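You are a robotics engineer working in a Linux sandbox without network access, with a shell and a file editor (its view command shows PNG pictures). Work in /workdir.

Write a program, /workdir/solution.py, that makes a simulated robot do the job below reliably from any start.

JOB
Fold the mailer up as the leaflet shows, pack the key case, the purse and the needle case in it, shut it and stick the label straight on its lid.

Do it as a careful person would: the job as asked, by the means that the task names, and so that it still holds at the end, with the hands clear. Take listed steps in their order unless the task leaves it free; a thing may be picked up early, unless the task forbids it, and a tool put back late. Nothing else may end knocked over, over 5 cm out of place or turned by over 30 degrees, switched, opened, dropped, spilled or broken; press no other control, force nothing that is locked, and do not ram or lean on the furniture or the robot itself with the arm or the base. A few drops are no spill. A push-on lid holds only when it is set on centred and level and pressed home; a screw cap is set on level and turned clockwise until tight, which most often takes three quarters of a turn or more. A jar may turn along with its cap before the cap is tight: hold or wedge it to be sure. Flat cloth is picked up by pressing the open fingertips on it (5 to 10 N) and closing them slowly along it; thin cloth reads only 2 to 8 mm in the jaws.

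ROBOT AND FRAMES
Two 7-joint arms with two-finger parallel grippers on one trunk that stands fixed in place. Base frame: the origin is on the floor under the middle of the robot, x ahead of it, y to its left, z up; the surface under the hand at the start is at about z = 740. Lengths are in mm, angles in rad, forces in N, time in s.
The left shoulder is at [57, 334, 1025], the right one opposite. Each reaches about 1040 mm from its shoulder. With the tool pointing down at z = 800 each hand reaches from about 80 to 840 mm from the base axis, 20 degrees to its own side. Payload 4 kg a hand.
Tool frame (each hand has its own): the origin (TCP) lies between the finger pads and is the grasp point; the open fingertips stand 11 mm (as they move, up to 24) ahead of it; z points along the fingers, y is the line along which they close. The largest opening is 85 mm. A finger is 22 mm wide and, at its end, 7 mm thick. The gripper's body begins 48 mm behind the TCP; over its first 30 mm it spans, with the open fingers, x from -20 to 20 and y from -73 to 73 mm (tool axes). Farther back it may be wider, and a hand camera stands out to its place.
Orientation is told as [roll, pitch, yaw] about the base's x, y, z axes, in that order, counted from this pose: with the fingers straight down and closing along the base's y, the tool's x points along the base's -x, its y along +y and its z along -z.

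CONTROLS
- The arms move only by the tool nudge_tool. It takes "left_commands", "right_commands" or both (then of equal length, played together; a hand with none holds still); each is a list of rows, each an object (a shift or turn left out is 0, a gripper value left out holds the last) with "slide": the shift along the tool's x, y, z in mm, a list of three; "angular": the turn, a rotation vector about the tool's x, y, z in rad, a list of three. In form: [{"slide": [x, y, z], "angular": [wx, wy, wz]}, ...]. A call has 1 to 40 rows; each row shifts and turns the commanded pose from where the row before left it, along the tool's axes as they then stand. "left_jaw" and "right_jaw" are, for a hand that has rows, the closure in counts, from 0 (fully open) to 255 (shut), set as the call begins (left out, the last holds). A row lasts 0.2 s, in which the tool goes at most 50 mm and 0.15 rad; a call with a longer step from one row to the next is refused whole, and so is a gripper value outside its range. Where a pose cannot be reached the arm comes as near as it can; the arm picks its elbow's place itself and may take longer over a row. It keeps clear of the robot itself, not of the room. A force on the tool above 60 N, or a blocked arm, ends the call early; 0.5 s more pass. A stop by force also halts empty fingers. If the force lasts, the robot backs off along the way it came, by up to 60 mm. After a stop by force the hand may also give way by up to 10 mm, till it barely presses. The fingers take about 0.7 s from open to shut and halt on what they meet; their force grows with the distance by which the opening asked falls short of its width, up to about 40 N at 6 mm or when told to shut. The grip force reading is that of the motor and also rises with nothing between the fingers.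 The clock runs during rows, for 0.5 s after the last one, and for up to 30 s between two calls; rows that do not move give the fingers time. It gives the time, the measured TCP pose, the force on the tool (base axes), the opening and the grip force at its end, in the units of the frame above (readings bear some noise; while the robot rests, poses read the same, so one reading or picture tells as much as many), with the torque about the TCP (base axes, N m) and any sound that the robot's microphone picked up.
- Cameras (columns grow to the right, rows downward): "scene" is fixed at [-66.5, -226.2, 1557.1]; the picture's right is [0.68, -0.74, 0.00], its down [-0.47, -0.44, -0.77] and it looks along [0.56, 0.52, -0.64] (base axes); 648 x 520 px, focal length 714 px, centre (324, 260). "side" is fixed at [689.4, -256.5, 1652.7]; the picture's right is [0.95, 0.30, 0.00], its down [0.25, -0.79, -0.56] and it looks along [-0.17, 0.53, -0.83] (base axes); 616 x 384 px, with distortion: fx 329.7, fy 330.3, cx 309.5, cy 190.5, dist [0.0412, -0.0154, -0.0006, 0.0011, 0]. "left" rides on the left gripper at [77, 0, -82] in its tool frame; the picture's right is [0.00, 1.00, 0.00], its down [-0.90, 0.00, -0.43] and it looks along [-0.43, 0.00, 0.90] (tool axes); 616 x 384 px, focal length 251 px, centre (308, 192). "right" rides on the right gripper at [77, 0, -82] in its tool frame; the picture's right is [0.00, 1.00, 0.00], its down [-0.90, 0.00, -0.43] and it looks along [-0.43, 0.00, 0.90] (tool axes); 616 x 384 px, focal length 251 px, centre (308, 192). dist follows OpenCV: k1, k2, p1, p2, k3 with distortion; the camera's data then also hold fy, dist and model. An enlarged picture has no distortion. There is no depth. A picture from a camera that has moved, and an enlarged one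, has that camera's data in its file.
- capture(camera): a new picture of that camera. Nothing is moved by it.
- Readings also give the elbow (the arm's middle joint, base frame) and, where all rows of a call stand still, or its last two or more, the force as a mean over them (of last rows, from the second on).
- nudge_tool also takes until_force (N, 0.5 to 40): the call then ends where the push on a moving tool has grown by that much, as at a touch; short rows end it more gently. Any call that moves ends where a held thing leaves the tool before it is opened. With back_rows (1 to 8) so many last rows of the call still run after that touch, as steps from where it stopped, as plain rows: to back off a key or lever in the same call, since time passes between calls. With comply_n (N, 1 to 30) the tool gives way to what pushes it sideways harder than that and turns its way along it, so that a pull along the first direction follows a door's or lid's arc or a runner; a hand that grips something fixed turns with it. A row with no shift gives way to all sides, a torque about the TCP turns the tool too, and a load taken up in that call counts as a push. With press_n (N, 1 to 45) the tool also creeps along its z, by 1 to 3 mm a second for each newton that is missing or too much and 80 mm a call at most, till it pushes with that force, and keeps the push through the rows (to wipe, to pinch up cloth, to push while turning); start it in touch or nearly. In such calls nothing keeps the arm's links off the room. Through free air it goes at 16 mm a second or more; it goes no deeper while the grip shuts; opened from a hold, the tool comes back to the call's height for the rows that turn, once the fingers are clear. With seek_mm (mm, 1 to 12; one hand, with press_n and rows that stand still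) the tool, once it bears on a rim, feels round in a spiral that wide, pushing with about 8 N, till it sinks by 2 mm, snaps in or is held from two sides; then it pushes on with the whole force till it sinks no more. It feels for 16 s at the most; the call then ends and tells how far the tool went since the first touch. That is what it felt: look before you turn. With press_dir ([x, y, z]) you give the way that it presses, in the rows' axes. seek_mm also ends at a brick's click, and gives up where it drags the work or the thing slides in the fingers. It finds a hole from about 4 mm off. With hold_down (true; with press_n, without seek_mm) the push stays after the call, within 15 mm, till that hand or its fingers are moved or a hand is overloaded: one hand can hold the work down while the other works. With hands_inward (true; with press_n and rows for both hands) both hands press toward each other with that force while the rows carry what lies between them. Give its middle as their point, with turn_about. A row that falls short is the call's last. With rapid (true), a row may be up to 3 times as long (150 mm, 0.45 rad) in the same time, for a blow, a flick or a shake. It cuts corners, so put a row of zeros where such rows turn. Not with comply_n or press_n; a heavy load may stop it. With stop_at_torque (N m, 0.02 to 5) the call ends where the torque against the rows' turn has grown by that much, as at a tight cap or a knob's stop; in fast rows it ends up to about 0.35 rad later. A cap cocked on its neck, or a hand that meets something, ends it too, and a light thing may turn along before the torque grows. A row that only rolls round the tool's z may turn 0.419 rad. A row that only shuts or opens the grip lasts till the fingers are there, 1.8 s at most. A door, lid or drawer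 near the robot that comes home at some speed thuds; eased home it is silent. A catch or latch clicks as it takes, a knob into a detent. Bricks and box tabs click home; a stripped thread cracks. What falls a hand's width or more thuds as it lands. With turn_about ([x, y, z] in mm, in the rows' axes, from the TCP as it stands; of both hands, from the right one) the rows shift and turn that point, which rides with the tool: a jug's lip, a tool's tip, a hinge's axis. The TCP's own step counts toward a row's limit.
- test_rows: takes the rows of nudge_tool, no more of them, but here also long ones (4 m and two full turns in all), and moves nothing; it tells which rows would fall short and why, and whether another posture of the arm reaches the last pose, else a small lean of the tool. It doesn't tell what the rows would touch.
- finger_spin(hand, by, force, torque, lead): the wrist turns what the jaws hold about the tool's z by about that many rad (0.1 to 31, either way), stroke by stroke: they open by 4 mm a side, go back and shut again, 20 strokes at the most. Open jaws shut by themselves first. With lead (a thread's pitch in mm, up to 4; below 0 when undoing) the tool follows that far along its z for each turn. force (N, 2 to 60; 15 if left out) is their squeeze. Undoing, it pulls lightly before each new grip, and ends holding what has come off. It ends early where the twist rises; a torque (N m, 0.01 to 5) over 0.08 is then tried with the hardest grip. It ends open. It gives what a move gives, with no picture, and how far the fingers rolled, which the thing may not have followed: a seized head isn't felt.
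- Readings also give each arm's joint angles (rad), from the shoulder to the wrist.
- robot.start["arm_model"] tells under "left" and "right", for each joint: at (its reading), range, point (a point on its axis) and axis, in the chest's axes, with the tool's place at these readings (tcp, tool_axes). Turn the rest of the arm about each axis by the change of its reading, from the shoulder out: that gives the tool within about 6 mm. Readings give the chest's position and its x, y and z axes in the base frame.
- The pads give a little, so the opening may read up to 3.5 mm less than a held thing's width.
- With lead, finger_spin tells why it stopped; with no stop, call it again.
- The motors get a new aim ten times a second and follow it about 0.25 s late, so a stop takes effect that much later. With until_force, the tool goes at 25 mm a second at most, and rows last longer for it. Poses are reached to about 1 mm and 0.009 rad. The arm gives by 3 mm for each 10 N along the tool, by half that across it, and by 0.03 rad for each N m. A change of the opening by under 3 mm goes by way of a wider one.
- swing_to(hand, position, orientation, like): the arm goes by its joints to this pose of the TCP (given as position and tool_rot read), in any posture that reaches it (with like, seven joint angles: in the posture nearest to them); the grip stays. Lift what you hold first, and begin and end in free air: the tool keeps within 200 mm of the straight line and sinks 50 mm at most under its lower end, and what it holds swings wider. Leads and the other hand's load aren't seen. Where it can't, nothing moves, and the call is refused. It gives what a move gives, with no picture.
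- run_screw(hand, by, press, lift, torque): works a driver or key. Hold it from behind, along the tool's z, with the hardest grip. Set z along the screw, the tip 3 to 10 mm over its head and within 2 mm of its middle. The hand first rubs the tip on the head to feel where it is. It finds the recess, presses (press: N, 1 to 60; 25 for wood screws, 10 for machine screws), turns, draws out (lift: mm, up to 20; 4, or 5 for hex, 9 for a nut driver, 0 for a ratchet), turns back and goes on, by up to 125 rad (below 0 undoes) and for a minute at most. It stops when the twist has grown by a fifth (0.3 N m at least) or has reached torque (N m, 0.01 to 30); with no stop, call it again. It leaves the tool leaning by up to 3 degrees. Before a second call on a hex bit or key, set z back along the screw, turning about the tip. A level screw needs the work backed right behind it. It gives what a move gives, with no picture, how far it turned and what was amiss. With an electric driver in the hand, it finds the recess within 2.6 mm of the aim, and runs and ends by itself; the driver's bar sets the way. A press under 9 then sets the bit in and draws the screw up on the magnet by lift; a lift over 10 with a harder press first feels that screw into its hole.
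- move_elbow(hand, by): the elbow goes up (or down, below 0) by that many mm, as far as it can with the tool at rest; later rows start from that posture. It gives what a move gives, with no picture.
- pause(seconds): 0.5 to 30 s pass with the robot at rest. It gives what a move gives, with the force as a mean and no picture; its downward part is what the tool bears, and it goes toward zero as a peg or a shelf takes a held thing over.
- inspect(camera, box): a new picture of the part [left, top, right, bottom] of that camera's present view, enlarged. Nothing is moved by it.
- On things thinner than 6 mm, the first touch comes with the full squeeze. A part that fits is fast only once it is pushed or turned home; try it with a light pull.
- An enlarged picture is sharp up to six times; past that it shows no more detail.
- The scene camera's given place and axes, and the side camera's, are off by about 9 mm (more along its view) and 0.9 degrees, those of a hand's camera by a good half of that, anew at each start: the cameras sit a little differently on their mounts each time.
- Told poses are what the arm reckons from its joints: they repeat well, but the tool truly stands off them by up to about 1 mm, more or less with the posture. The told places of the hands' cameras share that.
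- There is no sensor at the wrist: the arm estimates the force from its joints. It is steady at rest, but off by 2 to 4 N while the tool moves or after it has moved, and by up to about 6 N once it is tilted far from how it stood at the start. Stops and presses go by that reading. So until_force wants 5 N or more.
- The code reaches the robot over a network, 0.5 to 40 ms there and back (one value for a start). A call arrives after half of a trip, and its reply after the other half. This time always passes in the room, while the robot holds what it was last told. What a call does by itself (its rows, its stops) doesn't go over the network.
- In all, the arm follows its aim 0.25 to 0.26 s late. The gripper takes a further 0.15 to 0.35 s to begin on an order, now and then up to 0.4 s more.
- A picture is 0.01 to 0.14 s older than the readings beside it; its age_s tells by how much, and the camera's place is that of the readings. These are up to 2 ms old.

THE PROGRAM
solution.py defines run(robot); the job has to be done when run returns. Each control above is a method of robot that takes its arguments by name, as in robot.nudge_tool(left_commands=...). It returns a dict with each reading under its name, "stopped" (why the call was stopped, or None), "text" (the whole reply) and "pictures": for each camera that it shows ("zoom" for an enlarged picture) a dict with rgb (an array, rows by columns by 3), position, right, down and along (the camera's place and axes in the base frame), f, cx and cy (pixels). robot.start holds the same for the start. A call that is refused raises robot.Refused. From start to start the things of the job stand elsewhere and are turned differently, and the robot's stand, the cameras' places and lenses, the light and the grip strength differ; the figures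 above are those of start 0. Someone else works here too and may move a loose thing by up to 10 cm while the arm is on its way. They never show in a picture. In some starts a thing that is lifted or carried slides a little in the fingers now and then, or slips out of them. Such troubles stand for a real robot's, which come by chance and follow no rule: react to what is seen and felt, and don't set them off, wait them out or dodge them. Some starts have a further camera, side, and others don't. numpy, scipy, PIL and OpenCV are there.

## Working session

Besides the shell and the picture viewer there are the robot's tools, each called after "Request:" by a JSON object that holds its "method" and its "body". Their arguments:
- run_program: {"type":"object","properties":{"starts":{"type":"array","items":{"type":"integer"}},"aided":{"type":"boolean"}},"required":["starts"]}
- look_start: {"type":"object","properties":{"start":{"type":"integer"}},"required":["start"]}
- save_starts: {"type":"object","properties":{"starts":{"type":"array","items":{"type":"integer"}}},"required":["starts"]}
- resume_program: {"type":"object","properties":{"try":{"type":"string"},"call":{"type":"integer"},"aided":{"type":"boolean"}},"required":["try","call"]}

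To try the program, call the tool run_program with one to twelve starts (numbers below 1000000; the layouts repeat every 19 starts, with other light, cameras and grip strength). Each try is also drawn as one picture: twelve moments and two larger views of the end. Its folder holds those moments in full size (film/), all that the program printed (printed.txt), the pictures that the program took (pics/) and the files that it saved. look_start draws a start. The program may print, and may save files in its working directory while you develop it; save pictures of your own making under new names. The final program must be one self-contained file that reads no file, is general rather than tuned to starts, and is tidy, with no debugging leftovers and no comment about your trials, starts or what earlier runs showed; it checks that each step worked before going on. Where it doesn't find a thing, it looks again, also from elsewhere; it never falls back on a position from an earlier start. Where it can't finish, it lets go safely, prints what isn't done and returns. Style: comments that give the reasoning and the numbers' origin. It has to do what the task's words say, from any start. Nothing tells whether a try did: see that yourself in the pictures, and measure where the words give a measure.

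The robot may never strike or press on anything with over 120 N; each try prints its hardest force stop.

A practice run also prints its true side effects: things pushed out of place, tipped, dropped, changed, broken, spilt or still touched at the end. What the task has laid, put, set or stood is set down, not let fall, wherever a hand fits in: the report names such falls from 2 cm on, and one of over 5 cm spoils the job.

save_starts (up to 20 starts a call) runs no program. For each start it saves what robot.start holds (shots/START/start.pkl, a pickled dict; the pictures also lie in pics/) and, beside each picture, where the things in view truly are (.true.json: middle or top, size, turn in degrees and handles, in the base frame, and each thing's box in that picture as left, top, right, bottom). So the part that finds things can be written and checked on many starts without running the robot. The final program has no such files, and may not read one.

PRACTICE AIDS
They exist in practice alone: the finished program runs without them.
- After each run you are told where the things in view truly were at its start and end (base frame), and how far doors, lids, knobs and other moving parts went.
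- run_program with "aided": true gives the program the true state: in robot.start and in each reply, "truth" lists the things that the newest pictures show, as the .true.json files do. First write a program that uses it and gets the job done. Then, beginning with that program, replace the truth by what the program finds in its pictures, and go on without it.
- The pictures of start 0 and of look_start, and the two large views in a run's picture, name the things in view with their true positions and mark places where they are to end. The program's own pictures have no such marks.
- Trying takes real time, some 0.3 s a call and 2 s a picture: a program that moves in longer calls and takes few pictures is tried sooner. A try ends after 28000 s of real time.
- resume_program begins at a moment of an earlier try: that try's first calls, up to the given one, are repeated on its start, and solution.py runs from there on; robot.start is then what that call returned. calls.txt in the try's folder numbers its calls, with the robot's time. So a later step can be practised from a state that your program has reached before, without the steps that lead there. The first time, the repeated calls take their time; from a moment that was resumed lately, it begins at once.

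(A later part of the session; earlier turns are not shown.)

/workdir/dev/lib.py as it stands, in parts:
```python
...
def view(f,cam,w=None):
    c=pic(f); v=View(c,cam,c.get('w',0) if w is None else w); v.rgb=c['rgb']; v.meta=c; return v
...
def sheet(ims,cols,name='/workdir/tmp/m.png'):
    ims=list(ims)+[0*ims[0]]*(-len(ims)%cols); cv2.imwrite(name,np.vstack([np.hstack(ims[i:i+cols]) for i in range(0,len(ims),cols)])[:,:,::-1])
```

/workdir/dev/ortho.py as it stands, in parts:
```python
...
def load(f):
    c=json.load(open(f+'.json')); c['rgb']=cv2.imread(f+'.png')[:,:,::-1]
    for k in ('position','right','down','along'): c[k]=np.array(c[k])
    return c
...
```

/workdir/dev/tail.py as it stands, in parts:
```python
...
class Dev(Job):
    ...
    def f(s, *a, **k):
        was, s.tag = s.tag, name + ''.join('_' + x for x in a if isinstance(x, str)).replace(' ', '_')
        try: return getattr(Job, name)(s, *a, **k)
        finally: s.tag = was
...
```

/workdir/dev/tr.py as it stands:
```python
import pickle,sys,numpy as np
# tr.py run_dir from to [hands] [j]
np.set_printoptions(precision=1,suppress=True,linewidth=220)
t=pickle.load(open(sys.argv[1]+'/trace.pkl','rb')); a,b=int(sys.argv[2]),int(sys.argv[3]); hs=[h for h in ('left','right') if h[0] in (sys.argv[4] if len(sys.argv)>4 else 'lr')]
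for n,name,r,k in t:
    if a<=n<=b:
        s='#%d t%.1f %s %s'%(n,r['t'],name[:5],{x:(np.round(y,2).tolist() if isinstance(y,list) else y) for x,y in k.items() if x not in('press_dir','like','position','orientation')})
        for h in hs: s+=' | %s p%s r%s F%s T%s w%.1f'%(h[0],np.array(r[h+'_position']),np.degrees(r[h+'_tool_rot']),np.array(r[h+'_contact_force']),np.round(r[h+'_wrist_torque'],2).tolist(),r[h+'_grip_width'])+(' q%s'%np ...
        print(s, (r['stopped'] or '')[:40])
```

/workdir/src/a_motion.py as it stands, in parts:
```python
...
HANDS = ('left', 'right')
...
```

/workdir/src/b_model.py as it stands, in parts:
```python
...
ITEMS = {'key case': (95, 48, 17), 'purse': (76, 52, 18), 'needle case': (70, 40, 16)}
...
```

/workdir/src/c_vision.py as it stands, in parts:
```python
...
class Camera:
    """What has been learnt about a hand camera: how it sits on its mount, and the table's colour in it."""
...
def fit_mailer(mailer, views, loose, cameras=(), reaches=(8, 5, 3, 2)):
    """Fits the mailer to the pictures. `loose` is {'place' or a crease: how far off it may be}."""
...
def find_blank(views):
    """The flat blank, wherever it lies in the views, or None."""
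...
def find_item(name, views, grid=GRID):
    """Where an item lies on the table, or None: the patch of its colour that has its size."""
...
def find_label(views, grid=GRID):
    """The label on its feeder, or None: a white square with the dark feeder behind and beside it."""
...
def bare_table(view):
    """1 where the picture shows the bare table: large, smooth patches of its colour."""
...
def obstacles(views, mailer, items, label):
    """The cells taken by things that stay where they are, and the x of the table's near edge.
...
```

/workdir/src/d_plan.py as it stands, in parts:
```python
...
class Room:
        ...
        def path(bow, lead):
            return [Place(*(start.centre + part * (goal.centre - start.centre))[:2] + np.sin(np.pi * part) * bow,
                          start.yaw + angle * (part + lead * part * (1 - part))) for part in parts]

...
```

```bash
cd /workdir && python - <<'E'
import pickle
t=pickle.load(open('runs/065_start0/trace.pkl','rb'))
for n,name,r,k in t:
    if n in (49,55,56): print(n,r['text'],'\n')
E
ls runs/065_start0 runs/065_start0/film; cat runs/065_start0/printed.txt | tail; for s in 12 3 14 17 7 16 10; do echo == $s; n=$(grep 'front_wall look' runs/065_start$s/log.txt | sed 's/#\([0-9]*\).*/\1/'); python dev/tr.py runs/065_start$s $((n-3)) $((n+5)) r j | cut -c1-200; done
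```

```text
49 t: 79.5
left_position: [331.6, 353.1, 964.1]
left_tool_rot: [-0.002, -0.002, 3.068]
left_contact_force: [-0.8, -0.4, 0.5]
left_mean force: [-0.42, -0.22, 0.31]
left_wrist_torque: [0.17, -0.21, 0.02]
left_grip_width: 0.0
left_grasp_force: 30.2
left_joint angles: [-0.52, 0.04, -0.443, 2.114, 0.023, 0.993, 0.136]
left_elbow: [69.0, 342.0, 1444.9]
right_position: [470.8, 245.6, 763.1]
right_tool_rot: [-0.71, 0.004, 3.068]
right_contact_force: [-2.2, -7.5, 21.8]
right_mean force: [-1.04, -4.11, 11.98]
right_still pressing with: 32
right_wrist_torque: [-0.17, 0.35, 0.07]
right_grip_width: 0.0
right_grasp_force: 31.9
right_joint angles: [0.71, 1.012, -0.08, 1.489, -1.354, 0.408, 0.417]
right_elbow: [334.2, -101.9, 1248.1]
right joints allow a turn about the tool's z of: [3.491, -4.712]
chest position: [-0.5, -0.3, 1024.9]
chest axes: [[1.0, 0.0, 0.0004], [0.0, 1.0, 0.0003], [-0.0004, -0.0003, 1.0]] 

55 t: 90.9
left_position: [311.1, 297.8, 773.0]
left_tool_rot: [-0.004, -0.021, 3.061]
left_contact_force: [-8.4, 3.5, -1.7]
left_wrist_torque: [-0.08, 0.04, -0.22]
left_grip_width: 0.0
left_grasp_force: 30.0
left_joint angles: [-0.047, 0.529, -0.225, 2.449, 0.529, 0.227, -0.588]
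left_elbow: [270.2, 346.1, 1389.1]
right_position: [474.0, 247.0, 763.0]
right_tool_rot: [-0.721, 0.01, 3.068]
right_contact_force: [-0.9, -7.3, 30.5]
right_still pressing with: 32
right_wrist_torque: [-0.16, 0.31, 0.1]
right_grip_width: 0.0
right_grasp_force: 32.5
right_joint angles: [0.698, 1.019, -0.094, 1.484, -1.37, 0.4, 0.443]
right_elbow: [337.8, -104.0, 1245.9]
left joints allow a turn about the tool's z of: [4.538, -4.363]
chest position: [-0.5, -0.4, 1024.9]
chest axes: [[1.0, 0.0, 0.0007], [0.0, 1.0, 0.0003], [-0.0007, -0.0003, 1.0]] 

56 t: 93.4
left_position: [319.7, 298.9, 790.4]
left_tool_rot: [-0.003, -0.031, 3.06]
left_contact_force: [-0.2, 1.8, -1.4]
left_wrist_torque: [-0.13, -0.21, -0.16]
left_grip_width: 0.0
left_grasp_force: 30.1
left_joint angles: [-0.134, 0.487, -0.326, 2.4, 0.466, 0.344, -0.524]
left_elbow: [253.1, 362.1, 1398.0]
right_position: [477.1, 247.6, 764.1]
right_tool_rot: [-0.728, 0.01, 3.063]
right_contact_force: [1.3, 0.2, 3.1]
right_wrist_torque: [-0.18, 0.23, 0.02]
right_grip_width: 0.0
right_grasp_force: 0.1
right_joint angles: [0.688, 1.021, -0.108, 1.484, -1.381, 0.394, 0.459]
right_elbow: [339.9, -107.0, 1244.9]
left joints allow a turn about the tool's z of: [4.538, -4.363]
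chest position: [0.0, 0.1, 1024.8]
chest axes: [[1.0, 0.0, -0.0001], [0.0, 1.0, 0.0], [0.0001, 0.0, 1.0]]
stops so far: 1, the hardest at 60 N
stopped in row 10 (right hand): the force on the tool passed its limit at 60 N (the readings are from after the stop); the commanded pose is now the measured one 

runs/065_start0:
calls.txt
film
film.png
log.txt
pics
printed.txt
records.pkl
solution.py
state_front_wall.txt
state_make_room.txt
state_survey.txt
trace.pkl

runs/065_start0/film:
00_0s.png
01_16s.png
02_23s.png
03_35s.png
04_48s.png
05_54s.png
06_66s.png
07_72s.png
08_86s.png
09_93s.png
10_99s.png
11_104s.png
FAILED in front_wall a move was stopped: stopped in row 10 (right hand): the force on the tool passed its limit at 60 N (the readin
== 12
#49 t79.8 nudge {'press_n': 32, 'hold_down': True} | r p[487.  287.3 763.4] r[ -41.     0.4 -178.8] F[-3.5 -4.  18.7] T[-0.22, 0.06, 0.41] w0.0 q[0.8, 1.09, 0.07, 1.26, -1.21, 0.59, 0.22] 
#50 t81.7 nudge {} | r p[487.3 287.8 763.2] r[ -41.4    0.5 -178.8] F[-6.8 -9.1 30.7] T[-0.19, 0.09, 0.51] w0.0 q[0.79, 1.09, 0.06, 1.26, -1.22, 0.59, 0.24] 
#51 t82.7 pause {'seconds': 0.5} | r p[487.2 287.9 762.9] r[ -41.4    0.5 -178.8] F[-6.7 -8.8 30.7] T[-0.24, 0.12, 0.61] w0.0 q[0.79, 1.09, 0.06, 1.26, -1.22, 0.59, 0.24] 
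#53 t86.1 nudge {} | r p[487.3 288.1 762.9] r[ -41.4    0.5 -178.8] F[-6.7 -8.4 30.4] T[-0.04, 0.13, 0.44] w0.0 q[0.79, 1.1, 0.06, 1.26, -1.22, 0.59, 0.24] 
#54 t87.7 nudge {} | r p[489.4 289.1 763.2] r[ -41.6    0.8 -178.9] F[-3.4 -6.5 31.4] T[-0.06, 0.27, 0.3] w0.0 q[0.79, 1.1, 0.06, 1.26, -1.22, 0.58, 0.24] 
#55 t90.6 nudge {} | r p[492.3 290.  763.1] r[ -41.8    1.  -179.2] F[-0.3 -3.7 30.8] T[-0.27, 0.11, 0.37] w0.0 q[0.79, 1.1, 0.06, 1.25, -1.23, 0.58, 0.25] 
#56 t93.8 nudge {} | r p[495.1 290.2 763. ] r[ -41.9    1.2 -179.3] F[ 2.  -2.8 31.5] T[-0.03, 0.08, 0.22] w0.0 q[0.79, 1.1, 0.05, 1.25, -1.23, 0.58, 0.25] 
#57 t95.2 nudge {} | r p[495.1 290.2 763. ] r[ -41.9    1.2 -179.3] F[ 2.1 -3.3 31.9] T[0.09, 0.04, 0.29] w0.0 q[0.79, 1.1, 0.05, 1.25, -1.23, 0.58, 0.25] 
== 3
#1 t1.4 nudge {'left_jaw': 255, 'right_jaw': 255} | r p[ 400.1   29.5 1134.2] r[0.1 0.2 0. ] F[ 0.7  0.3 -1.8] T[-0.13, 0.01, 0.06] w0.0 q[0.79, 0.45, -0.03, 0.99, 0.01, 1.7, 2.32] 
#2 t2.4 pause {'seconds': 0.5} | r p[ 400.    29.8 1133.7] r[0.  0.2 0. ] F[-0.2  0.4 -0.4] T[-0.12, -0.13, -0.01] w0.0 q[0.79, 0.45, -0.03, 0.99, 0.01, 1.7, 2.32] 
#4 t3.4 pause {'seconds': 0.5} | r p[ 400.    29.8 1133.7] r[0.  0.2 0. ] F[-0.4  0.3 -0.5] T[-0.11, -0.17, 0.04] w0.0 q[0.79, 0.45, -0.03, 0.99, 0.01, 1.7, 2.32] 
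== 14
#1 t1.4 nudge {'left_jaw': 255, 'right_jaw': 255} | r p[ 400.6   29.6 1133.5] r[ 0.1 -0.1  0.1] F[-0.1 -1.6 -2.5] T[0.19, -0.06, 0.03] w0.0 q[0.82, 0.45, 0.02, 1.0, -0.01, 1.69, 2.34] 
#2 t2.4 pause {'seconds': 0.5} | r p[ 400.2   29.7 1133.5] r[0.  0.  0.1] F[-0.9 -1.   0.3] T[0.13, -0.12, 0.12] w0.0 q[0.82, 0.45, 0.02, 1.0, -0.01, 1.7, 2.34] 
#4 t3.4 pause {'seconds': 0.5} | r p[ 400.2   29.7 1133.5] r[0.  0.  0.1] F[-0.8 -1.1  0.3] T[0.16, -0.11, 0.08] w0.0 q[0.82, 0.45, 0.02, 1.0, -0.01, 1.7, 2.34] 
== 17
#115 t184.7 nudge {'press_n': 32, 'hold_down': True} | r p[469.7 326.2 763.1] r[-41.1   0.3 167.8] F[-4.9 -7.1 17.3] T[0.24, -0.19, -0.01] w0.0 q[0.97, 1.08, 0.15, 1.31, -1.42, 0.4, 0.11] 
#116 t186.6 nudge {} | r p[470.  327.2 763.2] r[-41.6   0.4 167.8] F[ -8.3 -12.7  30.4] T[0.14, -0.17, 0.02] w0.0 q[0.96, 1.08, 0.13, 1.32, -1.44, 0.39, 0.14] 
#117 t187.6 pause {'seconds': 0.5} | r p[470.1 327.3 763.2] r[-41.7   0.4 167.8] F[ -8.4 -12.9  31. ] T[0.16, -0.13, 0.0] w0.0 q[0.96, 1.08, 0.13, 1.32, -1.45, 0.39, 0.14] 
#119 t190.9 nudge {} | r p[470.2 327.4 763.2] r[-41.7   0.4 167.8] F[ -8.5 -12.5  30.1] T[0.23, -0.22, -0.05] w0.0 q[0.96, 1.08, 0.13, 1.32, -1.45, 0.39, 0.15] 
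#120 t192.4 nudge {} | r p[471.  327.7 763.1] r[-41.8   0.5 167.9] F[ -7.1 -11.5  30.8] T[0.22, -0.19, 0.05] w0.0 q[0.96, 1.08, 0.13, 1.31, -1.45, 0.39, 0.15] 
#121 t195.3 nudge {} | r p[473.6 328.3 762.9] r[-41.9   0.7 167.7] F[-5.7 -9.  31.4] T[0.11, -0.32, -0.14] w0.0 q[0.96, 1.08, 0.13, 1.31, -1.45, 0.38, 0.16] 
#122 t198.4 nudge {} | r p[475.2 328.3 763.3] r[-42.    0.8 167.5] F[-3.3 -7.8 30.3] T[0.26, -0.33, -0.24] w0.0 q[0.96, 1.08, 0.12, 1.31, -1.46, 0.38, 0.16] 
#123 t199.8 nudge {} | r p[475.2 328.4 763.3] r[-42.    0.8 167.5] F[-3.5 -7.7 30.1] T[0.23, -0.34, -0.28] w0.0 q[0.96, 1.08, 0.12, 1.31, -1.46, 0.38, 0.16] 
== 7
#109 t189.9 nudge {'press_n': 32, 'hold_down': True} | r p[478.9 314.9 763.2] r[-40.9   0.4 175.9] F[-3.  -6.7 18.6] T[0.15, 0.02, 0.06] w0.0 q[0.95, 1.1, 0.24, 1.25, -1.38, 0.59, 0.16] 
#110 t191.2 nudge {} | r p[479.7 315.9 763. ] r[-41.3   0.4 175.9] F[ -4.5 -11.2  29.8] T[0.12, 0.09, 0.25] w0.0 q[0.94, 1.1, 0.23, 1.25, -1.39, 0.58, 0.18] 
#111 t192.2 pause {'seconds': 0.5} | r p[479.7 315.9 763. ] r[-41.4   0.5 175.9] F[ -4.8 -10.8  30.8] T[0.05, 0.09, 0.16] w0.0 q[0.94, 1.1, 0.22, 1.26, -1.39, 0.58, 0.18] 
#113 t195.5 nudge {} | r p[479.8 316.1 763. ] r[-41.4   0.5 175.9] F[ -4.5 -10.1  30.4] T[-0.01, 0.13, 0.1] w0.0 q[0.94, 1.1, 0.22, 1.25, -1.39, 0.58, 0.18] 
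#114 t197.0 nudge {} | r p[480.1 316.2 763. ] r[-41.5   0.5 175.9] F[ -4.2 -11.3  31.3] T[-0.02, 0.1, 0.17] w0.0 q[0.94, 1.11, 0.22, 1.25, -1.39, 0.58, 0.18] 
#115 t199.9 nudge {} | r p[482.3 317.1 763. ] r[-41.6   0.7 175.8] F[-1.4 -7.6 31.2] T[0.08, 0.17, 0.2] w0.0 q[0.94, 1.11, 0.22, 1.25, -1.4, 0.58, 0.19] 
#116 t203.1 nudge {} | r p[485.2 317.6 763. ] r[-41.8   0.9 175.6] F[ 0.8 -3.9 30.9] T[0.0, -0.07, -0.04] w0.0 q[0.93, 1.11, 0.22, 1.25, -1.4, 0.57, 0.2] 
#117 t204.4 nudge {} | r p[485.3 317.7 763. ] r[-41.8   0.9 175.6] F[ 0.2 -4.  30.5] T[-0.03, -0.07, -0.11] w0.0 q[0.93, 1.11, 0.22, 1.25, -1.4, 0.57, 0.2] 
== 16
#118 t188.4 nudge {'press_n': 32, 'hold_down': True} | r p[498.1 210.2 763.2] r[-40.8   0.1 167.7] F[-4.4 -5.7 22.1] T[-0.29, 0.24, 0.01] w0.0 q[0.76, 0.98, 0.09, 1.58, -1.65, 0.46, 0.56] 
#119 t190.2 nudge {} | r p[498.2 210.4 763.1] r[-41.1   0.2 167.7] F[-6.2 -9.3 31.7] T[-0.43, 0.25, -0.01] w0.0 q[0.76, 0.98, 0.08, 1.58, -1.67, 0.46, 0.58] 
#120 t191.3 pause {'seconds': 0.5} | r p[498.3 210.4 763.1] r[-41.1   0.2 167.7] F[-6.2 -8.8 31.3] T[-0.41, 0.22, -0.01] w0.0 q[0.76, 0.98, 0.08, 1.58, -1.67, 0.46, 0.58] 
#122 t194.7 nudge {} | r p[498.4 210.6 763.1] r[-41.1   0.2 167.6] F[-5.8 -8.9 31.1] T[-0.35, 0.2, 0.06] w0.0 q[0.76, 0.98, 0.08, 1.58, -1.67, 0.46, 0.58] 
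#123 t196.2 nudge {} | r p[498.9 210.9 763.3] r[-41.2   0.3 167.6] F[-5.  -7.8 30.7] T[-0.35, 0.26, 0.01] w0.0 q[0.76, 0.98, 0.08, 1.58, -1.67, 0.46, 0.58] 
#124 t199.2 nudge {} | r p[500.4 211.5 763.3] r[-41.3   0.4 167.6] F[-2.5 -6.2 30.4] T[-0.32, 0.29, 0.12] w0.0 q[0.76, 0.98, 0.08, 1.58, -1.68, 0.46, 0.59] 
#125 t202.3 nudge {} | r p[502.5 211.6 763.1] r[-41.5   0.5 167.5] F[-2.6 -5.  30.1] T[-0.32, 0.09, -0.06] w0.0 q[0.76, 0.98, 0.08, 1.58, -1.68, 0.46, 0.6] 
#126 t203.6 nudge {} | r p[502.5 211.7 763.1] r[-41.5   0.5 167.5] F[-2.3 -5.2 30. ] T[-0.28, 0.07, -0.09] w0.0 q[0.76, 0.98, 0.08, 1.58, -1.68, 0.46, 0.59] 
== 10
#49 t75.3 nudge {'press_n': 32, 'hold_down': True} | r p[480.6 253.2 761.9] r[-40.9   0.4 175. ] F[-5.5 -4.4 18.1] T[-0.18, -0.34, -0.21] w0.0 q[0.72, 1.03, -0.06, 1.45, -1.34, 0.42, 0.37] 
#50 t77.2 nudge {} | r p[481.  253.8 761.8] r[-41.3   0.4 175.1] F[-10.6  -9.7  30.7] T[-0.2, -0.21, -0.16] w0.0 q[0.72, 1.03, -0.07, 1.45, -1.35, 0.41, 0.39] 
#51 t78.2 pause {'seconds': 0.5} | r p[481.1 253.8 761.8] r[-41.3   0.4 175.1] F[-10.3  -9.6  31. ] T[-0.19, -0.2, -0.16] w0.0 q[0.72, 1.03, -0.07, 1.45, -1.35, 0.41, 0.39] 
#53 t81.6 nudge {} | r p[481.2 254.  761.8] r[-41.4   0.4 175.1] F[-10.4  -9.1  31.4] T[-0.19, -0.21, -0.24] w0.0 q[0.72, 1.03, -0.07, 1.45, -1.35, 0.41, 0.39] 
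#54 t83.1 nudge {} | r p[481.8 254.2 761.7] r[-41.4   0.4 175.1] F[-9.5 -8.4 30.4] T[-0.15, -0.16, -0.26] w0.0 q[0.72, 1.03, -0.07, 1.44, -1.35, 0.41, 0.4] 
#55 t86.1 nudge {} | r p[483.9 255.3 761.5] r[-41.6   0.6 175. ] F[-7.7 -7.9 30.8] T[0.06, -0.4, -0.37] w0.0 q[0.71, 1.04, -0.08, 1.44, -1.36, 0.41, 0.4] 
#56 t89.2 nudge {} | r p[486.  255.6 761.6] r[-41.8   0.9 174.8] F[-4.9 -5.6 31.1] T[0.04, -0.45, -0.52] w0.0 q[0.71, 1.04, -0.08, 1.44, -1.37, 0.4, 0.42] 
#57 t90.5 nudge {} | r p[486.  255.6 761.6] r[-41.8   0.9 174.8] F[-4.7 -5.5 30.6] T[0.12, -0.48, -0.44] w0.0 q[0.71, 1.04, -0.08, 1.44, -1.37, 0.4, 0.42] 
```

```bash
cd /workdir && grep -v '^   ' runs/065_start10/log.txt | cut -c1-210 | sed -n '/== pack_all/,$p'; grep -v '^   ' runs/065_start12/log.txt | cut -c1-210 | tail -12; ls runs/065_start10/pics | tail -12
```

```text
== pack_all #282 t542 real 1071
#287 t548 pack_all look at [497 252] -94 err [0.5 1.2] 0.5 back=86(nan) lid=1(-0) | 
#295 t560 picked w47.6 key case true [347.0, 659.0, 748.0] 16.0 tilt 0 err [-1.  3.] 0
#303 t573 pack_all look at [497 252] -94 err [ 0.6 -0.2] 0.4 back=85(86) | 
packed key case [-0.1  7.3 11. ] yaw -89.41941035165416 tilt 0
#311 t587 picked w52.4 purse true [470.0, 633.0, 749.0] 100.0 tilt 0 err [-1.  1.] 2
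#319 t602 pack_all look at [497 252] -94 err [ 0.9 -0.2] 0.4 back=85(86) | 
packed purse [-0.3  6.3 29. ] yaw 89.56515797666017 tilt 0
#327 t616 picked w40.0 needle case true [603.0, 603.0, 748.0] 92.0 tilt 0 err [-1.  1.] -2
#335 t630 pack_all look at [497 252] -94 err [ 0.9 -0.4] 0.4 back=85(86) | 
packed needle case [-0.3  7.5 46. ] yaw 89.5522621960495 tilt 0
== wings #336 t633 real 1213
#356 t689 wings measure at [602 236] -93 err [-1.2  1.2] 0.4 lid=34(35) back=87(nan) flap=14(9) | 
== shut #356 t689 real 1311
#360 t693 shut look at [602 236] -92 err [-1.2  1.7] -0.1 back=87(86) lid=33(35) flap=16(9) | 
#367 t714 shut measure at [602 237] -92 err [-2.1  1.9] -0.1 flap=-0(10) lid=33(31) | <<< BAD
FAILED #367 t714 shut the flap would not fold ['shut:1479']
{'front': 85.2, 'back': 85.8, 'lid': 31.0, 'flap': 10.0, 'lo': 89.6, 'lt': 94.0, 'li': 85.2, 'lfe': 89.5, 'lbe': 89.5, 'lw': 83.6, 'ro': 90.2, 'rt': 90.8, 'ri': 88.6, 'rfe': 89.8, 'rbe': 89.8, 'rw': 86.0}
  #374 STOP stopped in row 3 (right hand): the held thing left the tool; the commanded pose is now the measured one
packed purse [-0.8  7.3 29. ] yaw 88.43637430095168 tilt 0
#311 t576 picked w40.1 needle case true [561.0, 634.0, 748.0] 106.0 tilt 0 err [0.5 1.5] 0
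#319 t591 pack_all look at [502 250] -90 err [0.5 1. ] 0.5 back=84(86) | 
packed needle case [ 0.2  4.3 46. ] yaw -89.54348586353251 tilt 0
== wings #320 t593 real 1198
  #325 limit right [0.69, 1.2, 0.57, 0.04, -0.61, 1.96, 0.9]
  #325 right hand out of reach, approached as far as the arm can: row 6 (row 6: joint 4 at its end (1 is at the shoulder); short by 15.0 mm and 0.0 rad)
FAILED #325 t605 wings a move was stopped: out of reach ['wings:1440', 'both:993', 'go:199']
{'front': 85.8, 'back': 85.9, 'lid': -0.1, 'flap': 9.4, 'lo': 89.6, 'lt': 92.3, 'li': 87.1, 'lfe': 89.5, 'lbe': 89.5, 'lw': 0.2, 'ro': 89.6, 'rt': 90.1, 'ri': 89.3, 'rfe': 89.5, 'rbe': 89.5, 'rw': 0.3}
  #331 limit right [0.69, 1.19, 0.57, 0.04, -0.61, 1.95, 0.9]
  #332 limit right [0.69, 1.2, 0.57, 0.02, -0.61, 1.97, 0.89]
  #332 right hand out of reach, approached as far as the arm can: row 1 (row 1: joint 4 at its end (1 is at the shoulder); short by 9.0 mm and 0.0 rad)
403_left.json
403_left.png
407_left.json
407_left.png
415_left.json
415_left.png
416_scene.json
416_scene.png
417_left.json
417_left.png
418_right.json
418_right.png
```

```bash
cd /workdir && python dev/tr.py runs/065_start10 356 367 lr j| cut -c1-330; ls runs/065_start10/film; tail -20 runs/065_start10/calls.txt | cut -c1-120; cat dev/mont.py; cat dev/lib.py
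```

```text
#357 t690.6 nudge {'right_jaw': 46} | l p[ 552.4  374.5 1002.8] r[ 15.3  14.6 178.6] F[-0.4  0.5 -0.4] T[-0.16, -0.1, 0.06] w85.3 q[-0.17, 0.36, 0.18, 1.62, -0.47, 1.06, 0.61] | r p[599.4 126.6 831. ] r[ -0.2 -24.9  87.6] F[-2.1  0.1 -2. ] T[0.11, -0.31, -0.13] w69.6 q[0.82, 1.03, 0.62, 1.11, -1.04, 1.09, -1.62] 
#358 t691.9 nudge {'press_n': 20, 'hold_down': True} | l p[ 552.   374.3 1003.1] r[ 15.3  14.7 178.5] F[-0.3  0.6 -0.3] T[-0.14, -0.08, 0.07] w85.3 q[-0.17, 0.36, 0.18, 1.62, -0.47, 1.06, 0.61] | r p[600.  127.9 822.4] r[  0.  -25.8  87.7] F[-6.6 -2.9 14.7] T[0.33, -0.03, -0.1] w71.3 q[0.8, 1.04, 0.6, 1.11, -1.06, 1.08, -1.6] 
#359 t692.9 pause {'seconds': 0.5} | l p[ 551.9  374.3 1003.1] r[ 15.3  14.7 178.6] F[-0.1  0.4 -0.3] T[-0.1, -0.05, 0.05] w85.3 q[-0.17, 0.36, 0.18, 1.62, -0.47, 1.06, 0.61] | r p[600.2 128.7 822. ] r[  0.1 -26.   87.7] F[-8.3 -3.7 19.5] T[0.17, -0.04, -0.16] w72.0 q[0.8, 1.04, 0.59, 1.11, -1.06, 1.08, -1.6] 
#361 t695.9 nudge {'left_jaw': 255} | l p[536.9 251.3 995.9] r[  0.1  35.2 177.7] F[-2.7  1.  -1.1] T[-0.09, -0.51, 0.0] w0.0 q[0.74, 0.15, 0.58, 2.11, 0.01, 0.3, -0.16] | r p[600.1 128.7 822.1] r[  0.1 -26.1  87.7] F[-7.3 -3.1 18.4] T[0.35, 0.02, -0.18] w72.0 q[0.8, 1.04, 0.59, 1.11, -1.06, 1.08, -1.6] 
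#362 t702.6 nudge {} | l p[544.5 251.9 855. ] r[ -0.1  18.4 177.9] F[-1.1 -0.4 -0.1] T[0.1, -0.18, 0.02] w0.0 q[0.3, 0.49, 0.15, 1.98, -0.07, 0.35, -0.08] | r p[600.1 128.8 821.9] r[  0.  -26.1  87.7] F[-5.8 -4.1 19.6] T[0.38, 0.17, 0.04] w72.4 q[0.8, 1.04, 0.59, 1.11, -1.06, 1.07, -1.6] 
#363 t709.2 pause {'seconds': 6} | l p[544.5 252.1 855. ] r[  0.   18.3 177.9] F[-0.7 -0.4 -0.2] T[0.08, -0.16, 0.01] w0.0 q[0.29, 0.49, 0.14, 1.98, -0.07, 0.35, -0.08] | r p[600.2 128.9 821.9] r[ -0.1 -26.1  87.8] F[-5.9 -3.1 19.9] T[0.34, 0.14, 0.01] w72.0 q[0.8, 1.04, 0.59, 1.12, -1.06, 1.07, -1.59] 
#364 t711.8 nudge {} | l p[513.1 253.2 915.2] r[ -0.1  35.3 177.5] F[-0.8  0.1 -1.3] T[-0.17, -0.23, -0.1] w0.0 q[0.56, 0.27, 0.38, 2.3, -0.09, -0.02, -0.09] | r p[600.3 128.8 821.9] r[ -0.1 -26.1  87.7] F[-6.3 -2.9 19.9] T[0.32, 0.07, -0.02] w72.4 q[0.8, 1.04, 0.59, 1.12, -1.06, 1.07, -1.59] 
#365 t713.4 nudge {'left_jaw': 69} | l p[528.8 257.8 979.3] r[  0.3  15.3 177.6] F[-1.  -0.5 -0.8] T[-0.03, -0.19, 0.0] w62.0 q[0.44, 0.29, 0.35, 1.8, -0.12, 0.81, -0.0] | r p[600.3 128.8 821.9] r[ -0.1 -26.1  87.7] F[-5.5 -2.7 19.6] T[0.37, 0.31, -0.02] w72.4 q[0.8, 1.04, 0.59, 1.12, -1.06, 1.07, -1.59] 
#366 t714.4 pause {'seconds': 0.5} | l p[528.7 257.9 979. ] r[  0.2  15.3 177.6] F[-1.1 -0.6 -0.9] T[-0.01, -0.2, 0.02] w62.0 q[0.44, 0.29, 0.35, 1.8, -0.12, 0.81, -0.0] | r p[600.3 128.8 821.9] r[ -0.1 -26.1  87.7] F[-5.4 -2.7 19.8] T[0.37, 0.28, -0.01] w72.4 q[0.8, 1.04, 0.59, 1.12, -1.06, 1.07, -1.59] 
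00_0s.png
01_30s.png
02_66s.png
03_89s.png
04_135s.png
05_177s.png
06_251s.png
07_321s.png
08_443s.png
09_536s.png
10_703s.png
11_723s.png
355 688.6 s capture
356 690.6 s nudge_tool
357 691.9 s nudge_tool
358 692.9 s pause
359 692.9 s capture
360 695.9 s nudge_tool
361 702.6 s nudge_tool
362 709.2 s pause
363 711.8 s nudge_tool
364 713.4 s nudge_tool
365 714.4 s pause
366 714.4 s capture
367 714.8 s capture
368 714.8 s capture
369 714.8 s capture
370 716.2 s nudge_tool
371 717.5 s nudge_tool
372 719.3 s nudge_tool
373 720.3 s nudge_tool
374 723.2 s nudge_tool
import sys
from PIL import Image
# mont.py out cols scale files...
out,cols,sc=sys.argv[1],int(sys.argv[2]),float(sys.argv[3]); ims=[Image.open(f).convert('RGB') for f in sys.argv[4:]]
ims=[i.resize((int(i.width*sc),int(i.height*sc)),Image.LANCZOS) for i in ims]
w=max(i.width for i in ims); h=max(i.height for i in ims)
W=Image.new('RGB',(w*cols,h*((len(ims)+cols-1)//cols)))
for k,i in enumerate(ims): W.paste(i,((k%cols)*w,(k//cols)*h))
W.save(out)
import json,glob,numpy as np,cv2,sys,time
exec(''.join(open(f).read() for f in sorted(glob.glob('/workdir/src/[a-d]_*.py'))))
np.set_printoptions(precision=1,suppress=True,linewidth=200)
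def pic(f):
    c=json.load(open(f+'.json')); c['rgb']=np.ascontiguousarray(cv2.imread(f+'.png')[:,:,::-1]); return c
def view(f,cam,w=None):
    c=pic(f); v=View(c,cam,c.get('w',0) if w is None else w); v.rgb=c['rgb']; v.meta=c; return v
def true_pose(T):
    "blank pose from the hinges' pivots"
    t=T['mailer']; yaw=t['yaw']; P=[];Q=[]
    for n,(par,pt,way,_) in PANELS.items():
        k='mailer '+{'front':'front wall','back':'back wall','flap':'tuck flap'}.get(n,n.replace('outer','outer wall').replace('inner','inner wall').replace('top','wall top').replace('wing','lid wing'))
        if k in T and 'ear' not in n and 'wing' not in n and pt: P.append(pt);Q.append(T[k]['pivot'][:2])
    P=np.array(P+[(0,0)],float);Q=np.array(Q+[t['centre'][:2]]); p=P-P.mean(0);q=Q-Q.mean(0)
    a=np.degrees(np.arctan2((p[:,0]*q[:,1]-p[:,1]*q[:,0]).sum(),(p*q).sum())); return np.r_[Q.mean(0)-turn_z(a)[:2,:2]@P.mean(0),a]
def draw(m,v,s=2):
    im=cv2.resize(v.rgb,None,fx=s,fy=s,interpolation=cv2.INTER_CUBIC); i,sh,ac,on=m.seen_edges(v.eye())
    for p,o in zip(v.pixels(m.rim()[i]+sh),on):
        if np.abs(p).max()<2000: cv2.circle(im,tuple(np.int32((p+.5)*s)),1,(255,0,255) if o else (0,255,0),-1)
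    cs,_=cv2.findContours(np.uint8(cv2.resize(v.shown,None,fx=s,fy=s)<.5),0,1); cv2.drawContours(im,cs,-1,(255,255,0),1)
    return im
def sheet(ims,cols,name='/workdir/tmp/m.png'):
    ims=list(ims)+[0*ims[0]]*(-len(ims)%cols); cv2.imwrite(name,np.vstack([np.hstack(ims[i:i+cols]) for i in range(0,len(ims),cols)])[:,:,::-1])
```

View /workdir/runs/065_start10/pics/407_left.png

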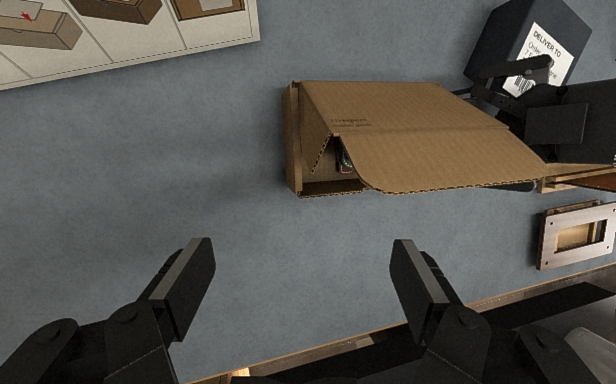

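View /workdir/runs/065_start10/film/10_703s.png

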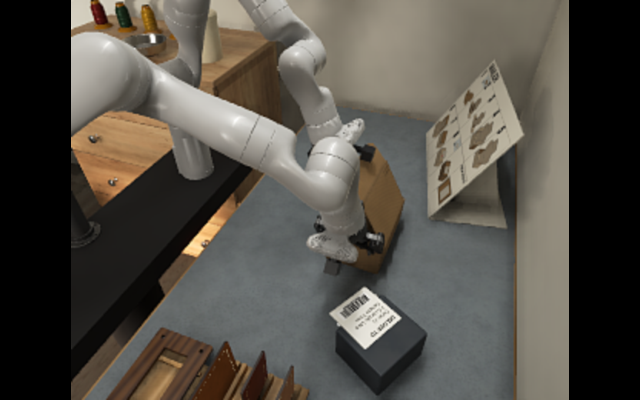

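```bash
cd /workdir && ls tmp/*.py dev/*.py; grep -n "edge" -B3 -A25 dev/steps.py | sed -n '/def tuck/,$p' | head -120; grep -ln "crease" tmp/*.py; ls runs/049*; 
```

```text
dev/aid.py
dev/chk.py
dev/core.py
dev/dry.py
dev/ed.py
dev/kin.py
dev/lib.py
dev/lib0.py
dev/model.py
dev/mont.py
dev/ortho.py
dev/paths.py
dev/steps.py
dev/sweep.py
dev/tail.py
dev/tops.py
dev/tr.py
tmp/c1.py
tmp/c2.py
tmp/c3.py
tmp/c4.py
tmp/c5.py
tmp/c6.py
tmp/c7.py
tmp/c8.py
tmp/col1.py
tmp/d1.py
tmp/d2.py
tmp/extra.py
tmp/lab.py
tmp/lab2.py
tmp/lab3.py
tmp/lab4.py
tmp/lab5.py
tmp/o.py
tmp/p1.py
tmp/r1.py
tmp/st1.py
tmp/t1.py
tmp/t2.py
tmp/top.py
tmp/z1.py
tmp/z2.py
66-def tuck_pose(back, L, f, u=-15):
67-    r = np.interp(L + f, (125, 162, 178), (48, 43, 31))
68-    point, _ = on_panel({'back': back, 'lid': 90 - back + L, 'flap': f}, 'flap', u, 249.6 + r)
69-    lean = max(0.0, np.degrees(np.arcsin((r + 1.5 * np.tan(np.radians(f / 2))) * sind(f) / SPAN)) + L - 90)
70-    point = point + vec(0, np.interp(L + f, (80, 100), (6.5, 0)), 0)
71-    return finger_at(point, SPAN, (0, -lean, 180), (0, -1, 0))
72-
73-
74-def lid_pose(back, L, a, lean, u=-15):
75-    point, _ = on_panel({'back': back, 'lid': 90 - back + L}, 'lid', u, 130.2 + a)
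76-    return finger_at(point, SPAN, (0, -lean, 180), (0, 1, 0))
77-
78-
79-HOLD_WALL = (99.5, 0, 65, 25, 0, 0)
80-HOLD_IN = {'left': (-42, -5, 3, -15, 0, 180), 'right': (42, -5, 3, 15, 0, 0)}
81-HOLD_B = (50, -20, 7, 45, -12, 270)
82-OTHER = {'left': 'right', 'right': 'left'}
83-FRONT = {'left': 258.0, 'right': 270.0}
84-
85-
86-class Job:
--
136-        self.arms.go({'left': [raised(self.arms.aim['left'], 130)]})
137-        self.eyes.look(m, 'left', 'dragged')
138-
139:    def prise(self, hand, edge, inward, radius, hold, height=38):
140-        m, arms = self.mailer, self.arms
141:        edge, inward = vec(*edge, 0), vec(*inward, 0)
142-
143-        def at(z, bite):
144-            back = radius - np.sqrt(radius ** 2 - max(z, 0) ** 2)
145:            return touching(edge + (back + bite) * inward + vec(0, 0, z - 1), inward, hold, True)
146-        self.go(hand, [at(0, -7) + vec(0, 0, 15, 0, 0, 0), raised(at(0, -7), 4), at(0, -7)], speed=60, wait=2, loaded=True)
147-        idle = arms.force(hand)
148-        push = lambda: (idle - arms.force(hand)) @ m.way(inward)
149-        bite = 7.0
150-        self.go(hand, [at(0, bite)], speed=30, wait=2, loaded=True)
151-        log = [push()]
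152-        for rise in (np.arange(1, 13), np.arange(14, height + 1, 2)):
153-            bite += np.clip((13 - push()) * 0.6, -1, 4)
154-            self.go(hand, [at(z, bite) for z in rise], speed=30, loaded=True)
155-            log += [push()]
156-        print('prise', np.array(log), round(bite, 1))
157-        caught = push() > 4
158-        self.go(hand, [at(height, -5), raised(at(0, -12), height - 10)], speed=60)
159-        return caught
160-
161-    def overfold(self, name, e, u, hold, top=146):
162-        m = self.mailer
163-
164-        def push(a):
165-            if a <= 90:
166-                p, _ = on_panel({name: a}, name, u, e * 130.3)
167-                return touching(vec(p[0], p[1] - e * 3, max(2, p[2] - 20 + a / 12)), (0, -e, 0), hold(a))
168-            return touching(*on_panel({name: a}, name, u, e * (61.4 + 57)), hold(a))
169-        a0 = m.angles[name]
170-        first = push(a0) + vec(0, e * 14, 0, 0, 0, 0)
calls.txt
film
film.png
pics
printed.txt
solution.py
v00_begin_left.png
v00_begin_right.png
v00_begin_scene.png
v01_holding_left.png
v01_holding_right.png
v02_crease_left.png
v02_crease_right.png
v03_crease_left.png
v03_crease_right.png
v04_crease_left.png
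v04_crease_right.png
v05_set_left.png
v05_set_right.png
v06_47_70_left.png
v06_47_70_right.png
v07_49_90_left.png
v07_49_90_right.png
v08_49_115_left.png
v08_49_115_right.png
v09_60_114_left.png
v09_60_114_right.png
v10_70_108_left.png
v10_70_108_right.png
v11_82_left.png
v11_82_right.png
v12_pressed_left.png
v12_pressed_right.png
v13_free_left.png
v13_free_right.png
v14_later_left.png
v14_later_right.png
v14_later_scene.png
```

```bash
cd /workdir && tail -60 runs/049*/solution.py; cat runs/049*/printed.txt | cut -c1-250 | head -50
```

```text
        self.park('right')
        arms.note(arms.robot.pause(seconds=10))
        self.eyes.look(m, 'scene', 'later', ('left', 'right'))


from PIL import Image
import time
np.set_printoptions(precision=1, suppress=True, linewidth=170)
TRUE = {n: 'mailer ' + {'front': 'front wall', 'back': 'back wall', 'flap': 'tuck flap'}.get(n, n.replace('outer', 'outer wall').replace('inner', 'inner wall').replace('top', 'wall top').replace('wing', 'lid wing')) for n in PANELS}


class Eyes:
    def __init__(self, robot, arms):
        self.robot, self.arms, self.T, self.n, self.t0 = robot, arms, {}, 0, time.time()
        self.take(robot.start)
        self.shown = {}

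    def take(self, r):
        t = r.get('truth') or []
        for x in (t['things'] if isinstance(t, dict) else t):
            self.T[x['name']] = x

    def look(self, m, cam, tag='', more=()):
        for c in (cam, *more):
            r = self.robot.capture(camera=c); self.take(r)
            Image.fromarray(r['pictures'][c]['rgb']).save('v%02d_%s_%s.png' % (self.n, tag.replace(' ', '_'), c))
        self.n += 1
        t = self.T['mailer']
        was = m.centre[:2].copy()
        m.centre[:2] = t['centre'][:2]; m.yaw = t['yaw']
        for n in m.angles:
            if TRUE[n] in self.T: m.angles[n] = self.T[TRUE[n]]['now']
        ch = {n: a for n, a in m.angles.items() if abs(a - self.shown.get(n, 0)) > 1.2}
        self.shown.update(ch)
        w = [h for h in HANDS if h == cam] or ['left']
        print('%-11s t%.0f c%s y%d%s' % (tag, self.arms.reading['t'], m.centre[:2].astype(int), m.yaw, ' tilt%d' % t['tilt'] if t['tilt'] else ''), 'p', m.into(self.arms.pose(w[0]))[:3].round().astype(int), 'F', (turn_z(-m.yaw) @ self.arms.force(w[0])).round().astype(int),
              ' '.join('%s=%.0f' % (''.join(w[0] for w in n.split()) if ' ' in n else n, a) for n, a in ch.items()), *self.arms.heard)
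        self.arms.heard.clear()
        if getattr(self,'watch',0): print('      items v', [round(m.into(np.r_[self.T[k]['centre'],0,0,0])[1]) for k in ('key case','purse','needle case') if k in self.T])

    def zoom(self, cam, P, size, name):
        if not hasattr(self, cam) or cam in HANDS: setattr(self, cam, self.robot.capture(camera=cam)['pictures'][cam])
        c = getattr(self, cam); d = np.array(P) - c['position']; z = d @ c['along']
        x, y = c['cx'] + c['f'] * (d @ c['right']) / z, c['cy'] + c['f'] * (d @ c['down']) / z
        w = c['f'] * size / z / 2; H, W = c['rgb'].shape[:2]; h = w * H / W
        r = self.robot.inspect(camera=cam, box=[int(v) for v in (max(0, x - w), max(0, y - h), min(W, x + w), min(H, y + h))]); self.take(r)
        Image.fromarray(r['pictures']['zoom']['rgb']).save(name + '.png')


def begin(robot):
    j = Job(robot); j.mailer = Mailer([0, 0, 740], 0); j.eyes.look(j.mailer, 'scene', 'begin', ('left', 'right'))
    return j
def run(robot):
    j=begin(robot); m=j.mailer; arms=j.arms
    m.angles['back']=88
    arms.aim['right']=arms.pose('right',0); arms.aim['left']=arms.pose('left',0)
    at={h:j.where(h) for h in HANDS}
    j.both({h:[p+vec(SIDE[h]*110,0,0,0,0,0), p+vec(SIDE[h]*170,0,110,0,0,0)] for h,p in at.items()},speed=150)
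    arms.swing('left',m.out(vec(-240,-10,220,-10,0,90)),[-0.3,0.8,0,1.1,0,1.25,0.3])
    j.shut()
begin       t675 c[603 265] y-92 p [-81 -44 108] F [1 1 2] lo=90 lt=94 li=86 lfe=90 lw=87 ro=90 rt=93 ri=87 rfe=90 rw=87
holding     t693 c[603 265] y-92 p [-240  -10  220] F [-1  3  1] front=88 back=89 lid=36 flap=9 rw=88
     [88.8, 35.7, 9.2, 86.8, 88.2]
crease      t700 c[603 265] y-92 p [-10 -83 160] F [0 2 4] lid=44 flap=45
     [88.6, 44.1, 45.3, 88.1, 88.9]
crease      t702 c[603 265] y-92 p [-10 -77 114] F [ 1 -2  3] lid=48 flap=81 lw=88
     [88.6, 48.5, 80.9, 88.2, 89.0]
crease      t705 c[603 265] y-92 p [-10 -56  91] F [2 1 2] lid=51 flap=114
     [88.6, 51.4, 114.0, 88.3, 89.0]
set         t719 c[603 266] y-92 p [-15   9 223] F [1 1 3] lid=37 flap=67
     [88.6, 37.3, 66.9, 87.1, 88.4]
47 70       t724 c[603 266] y-92 p [-16 -36 127] F [2 2 3] lid=48 flap=70
     [88.6, 48.5, 70.2, 88.2, 89.0]
49 90       t726 c[603 266] y-92 p [-16 -27 113] F [2 1 4] lid=51 flap=89
     [88.6, 50.7, 88.6, 88.2, 89.0]
49 115      t728 c[604 266] y-92 p [-16 -10 103] F [1 0 3] flap=113
     [88.6, 49.9, 112.9, 88.2, 89.0]
60 114      t729 c[604 266] y-92 p [-16 -12  94] F [2 2 8] lid=55
     [88.6, 55.4, 113.7, 88.4, 89.0]
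70 108      t730 c[604 266] y-92 p [-16 -17  82] F [-2  6  5] lid=65
     [88.6, 64.9, 112.6, 88.6, 89.1]
   STOP stopped in row 5 (left hand): the held thing left the tool; the commanded pose is now the measured one []
82          t733 c[602 267] y-91 p [-15 -41  77] F [0 3 4] lid=79 flap=98
     [88.6, 78.6, 98.5, 88.9, 89.0]
pressed     t739 c[602 267] y-91 p [-15 -45  62] F [ 0  3 10] lid=91 flap=88 ri=88
     [88.6, 91.1, 88.5, 88.1, 88.2]
free        t742 c[602 267] y-91 p [-199   -1  163] F [-1  3  0] back=91
     [91.1, 91.1, 88.5, 88.1, 88.2]
   STOP stopped in row 4 (right hand): the held thing left the tool; the commanded pose is now the measured one []
later       t758 c[602 267] y-91 p [-199   -1  163] F [0 3 0] li=88
```

```bash
cd /workdir && cat tmp/p1.py | head -50; cat > tmp/e1.py <<'E'
import sys,pickle; sys.path.insert(0,'dev')
from lib import *
def survey(run):
    R=pickle.load(open(run+'/records.pkl','rb'))[:4]
    fs=sorted(glob.glob(run+'/pics/*_left.png')+glob.glob(run+'/pics/*_right.png')); fs=[f[:-4] for f in fs if not f.split('/')[-1].startswith('000')][:4]
    cams={h:Camera() for h in HANDS}; vs=[view(f,cams[f.split('_')[-1]],0) for f in fs]
    m=find_blank(vs); fit_mailer(m,vs,{'place':20},list(cams.values()))
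    return vs,m,{n:find_item(n,vs) for n in ITEMS},find_label(vs)
if __name__=='__main__':
    ims=[]
    for s in (16,3):
        vs,m,it,lab=survey('runs/065_start%d'%s)
        for v in vs[:2]:
            im=v.rgb.copy(); b=bare_table(v)>0; im[b]=im[b]*0.6+np.array([0,100,0]); ims.append(im)
        print(obstacles(vs,m,it,lab)[1])
    sheet(ims,2)
E
python tmp/e1.py
```

```text
exec(open('/workdir/dev/lib.py').read())
import pickle
ims=[]; out={}
L={1:(283,745,355),3:(230,650,430),5:(275,730,450),6:(355,830,395),11:(280,670,455),12:(350,835,450),14:(300,775,425),16:(400,880,405),18:(295,745,395)}
for n in range(19):
    if n in L:
        T={}
        for f in glob.glob(f'shots/{n}/pics/*.true.json'):
            for t in json.load(open(f))['things']: T[t['name']]=t
        edge,lx,ly=L[n]; mm=(*T['mailer']['centre'][:2],T['mailer']['yaw']); lab=(*T['label']['centre'][:2],T['label']['yaw']); items={k:(*T[k]['centre'][:2],T[k]['yaw']) for k in ITEMS if k in T}
        X,Y=GRID[...,0],GRID[...,1]; y0=-101 if edge>290 else -151
        H=((X>lx)&(Y>ly))|(X>edge+670)|(Y>860)|((X>edge+45)&(X<edge+175)&(Y<y0+10))|((X>edge+200)&(X<edge+360)&(Y<y0))
    else: H,edge,mm,items,lab=pickle.load(open(f'tmp/map{n}.pkl','rb'))
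    t0=time.time(); lab=Place(*lab); items={k:Place(*p) for k,p in items.items()}; R=Room(H,edge,lab); m=Place(*mm)
    A,B,C=R.places(items); path=R.drag_path(m,A,items)
    im=np.full(H.shape+(3,),255,np.uint8)
    def dots(pl,P,c):
        q=np.int32((pl.point(P)[:,:2]-GRID[0,0])/CELL+.5).clip(0,[238,358])
        for a in(0,1):
            for b in (0,1): im[q[:,1]+a,q[:,0]+b]=c
    dots(A,HIGH,(200,240,200)); dots(A,MID,(255,225,150)); dots(A,LOW,(240,150,150)); dots(B,LEFT_WALL,(200,170,240)); 
    im[H]=im[H]//3; F=covered(lab,[FEEDER,LABEL]); im[F]=im[F]//3
    def outl(pl,c,O=BLANK):
        e=np.uint8(covered(pl,O)); im[(e-cv2.erode(e,disc(1)))>0]=c
    for p in path[::3]: outl(p,(0,170,200))
    outl(m,(0,0,255)); outl(A,(120,60,0)); moved=0
    for k in items:
        im[covered(items[k],[item_outline(k)])]=(255,0,0)
        s=R.spot_for(k,items,[(p,FLAT) for p in [m]*0+path]+[(A,LOW),(B,LEFT_WALL)],m)
        if s: items[k]=s; im[covered(s,[item_outline(k)])]=(0,160,0); moved+=1
    k=R.label_heading(lab,C)
    outl(Place(*lab.point((-32,-33,0))[:2],lab.yaw+k),(255,0,255),[rectangle(-25,25,-280,0)])
    im[:,int((edge-120)/4)]=(0,0,255)
    print(n,'A',A.centre[:2],A.yaw,'B',B.centre[:2],C.centre[1],'low %.0f feed %.0f mid %.0f high %.0f late %.0f path %.0f'%(gap(R.solid,A,LOW),gap(R.feeder,A,MID),gap(R.others,A,MID),gap(R.others,A,HIGH),min(gap(R.solid,B,LEFT_WALL),gap(R.solid,C,BOX)),min(gap(R.solid,p,FLAT) for p in path)),'moved',moved,'askew',k,'%.1fs'%(time.time()-t0))
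    out[n]=dict(A=(*A.centre[:2],A.yaw),B=B.centre[:2],C=C.centre[:2],H=H,edge=edge,lab=(*lab.centre[:2],lab.yaw),k=k,items={k:(*p.centre[:2],p.yaw) for k,p in items.items()})
    im=im[50:340,20:220].transpose(1,0,2)[::-1,::-1]; im=cv2.resize(im,None,fx=1.35,fy=1.35,interpolation=0).copy(); cv2.putText(im,str(n),(5,260),0,.8,(0,0,0),2); ims.append(im)
sheet(ims,5); pickle.dump(out,open('tmp/plans.pkl','wb'))
240.0
208.0
```

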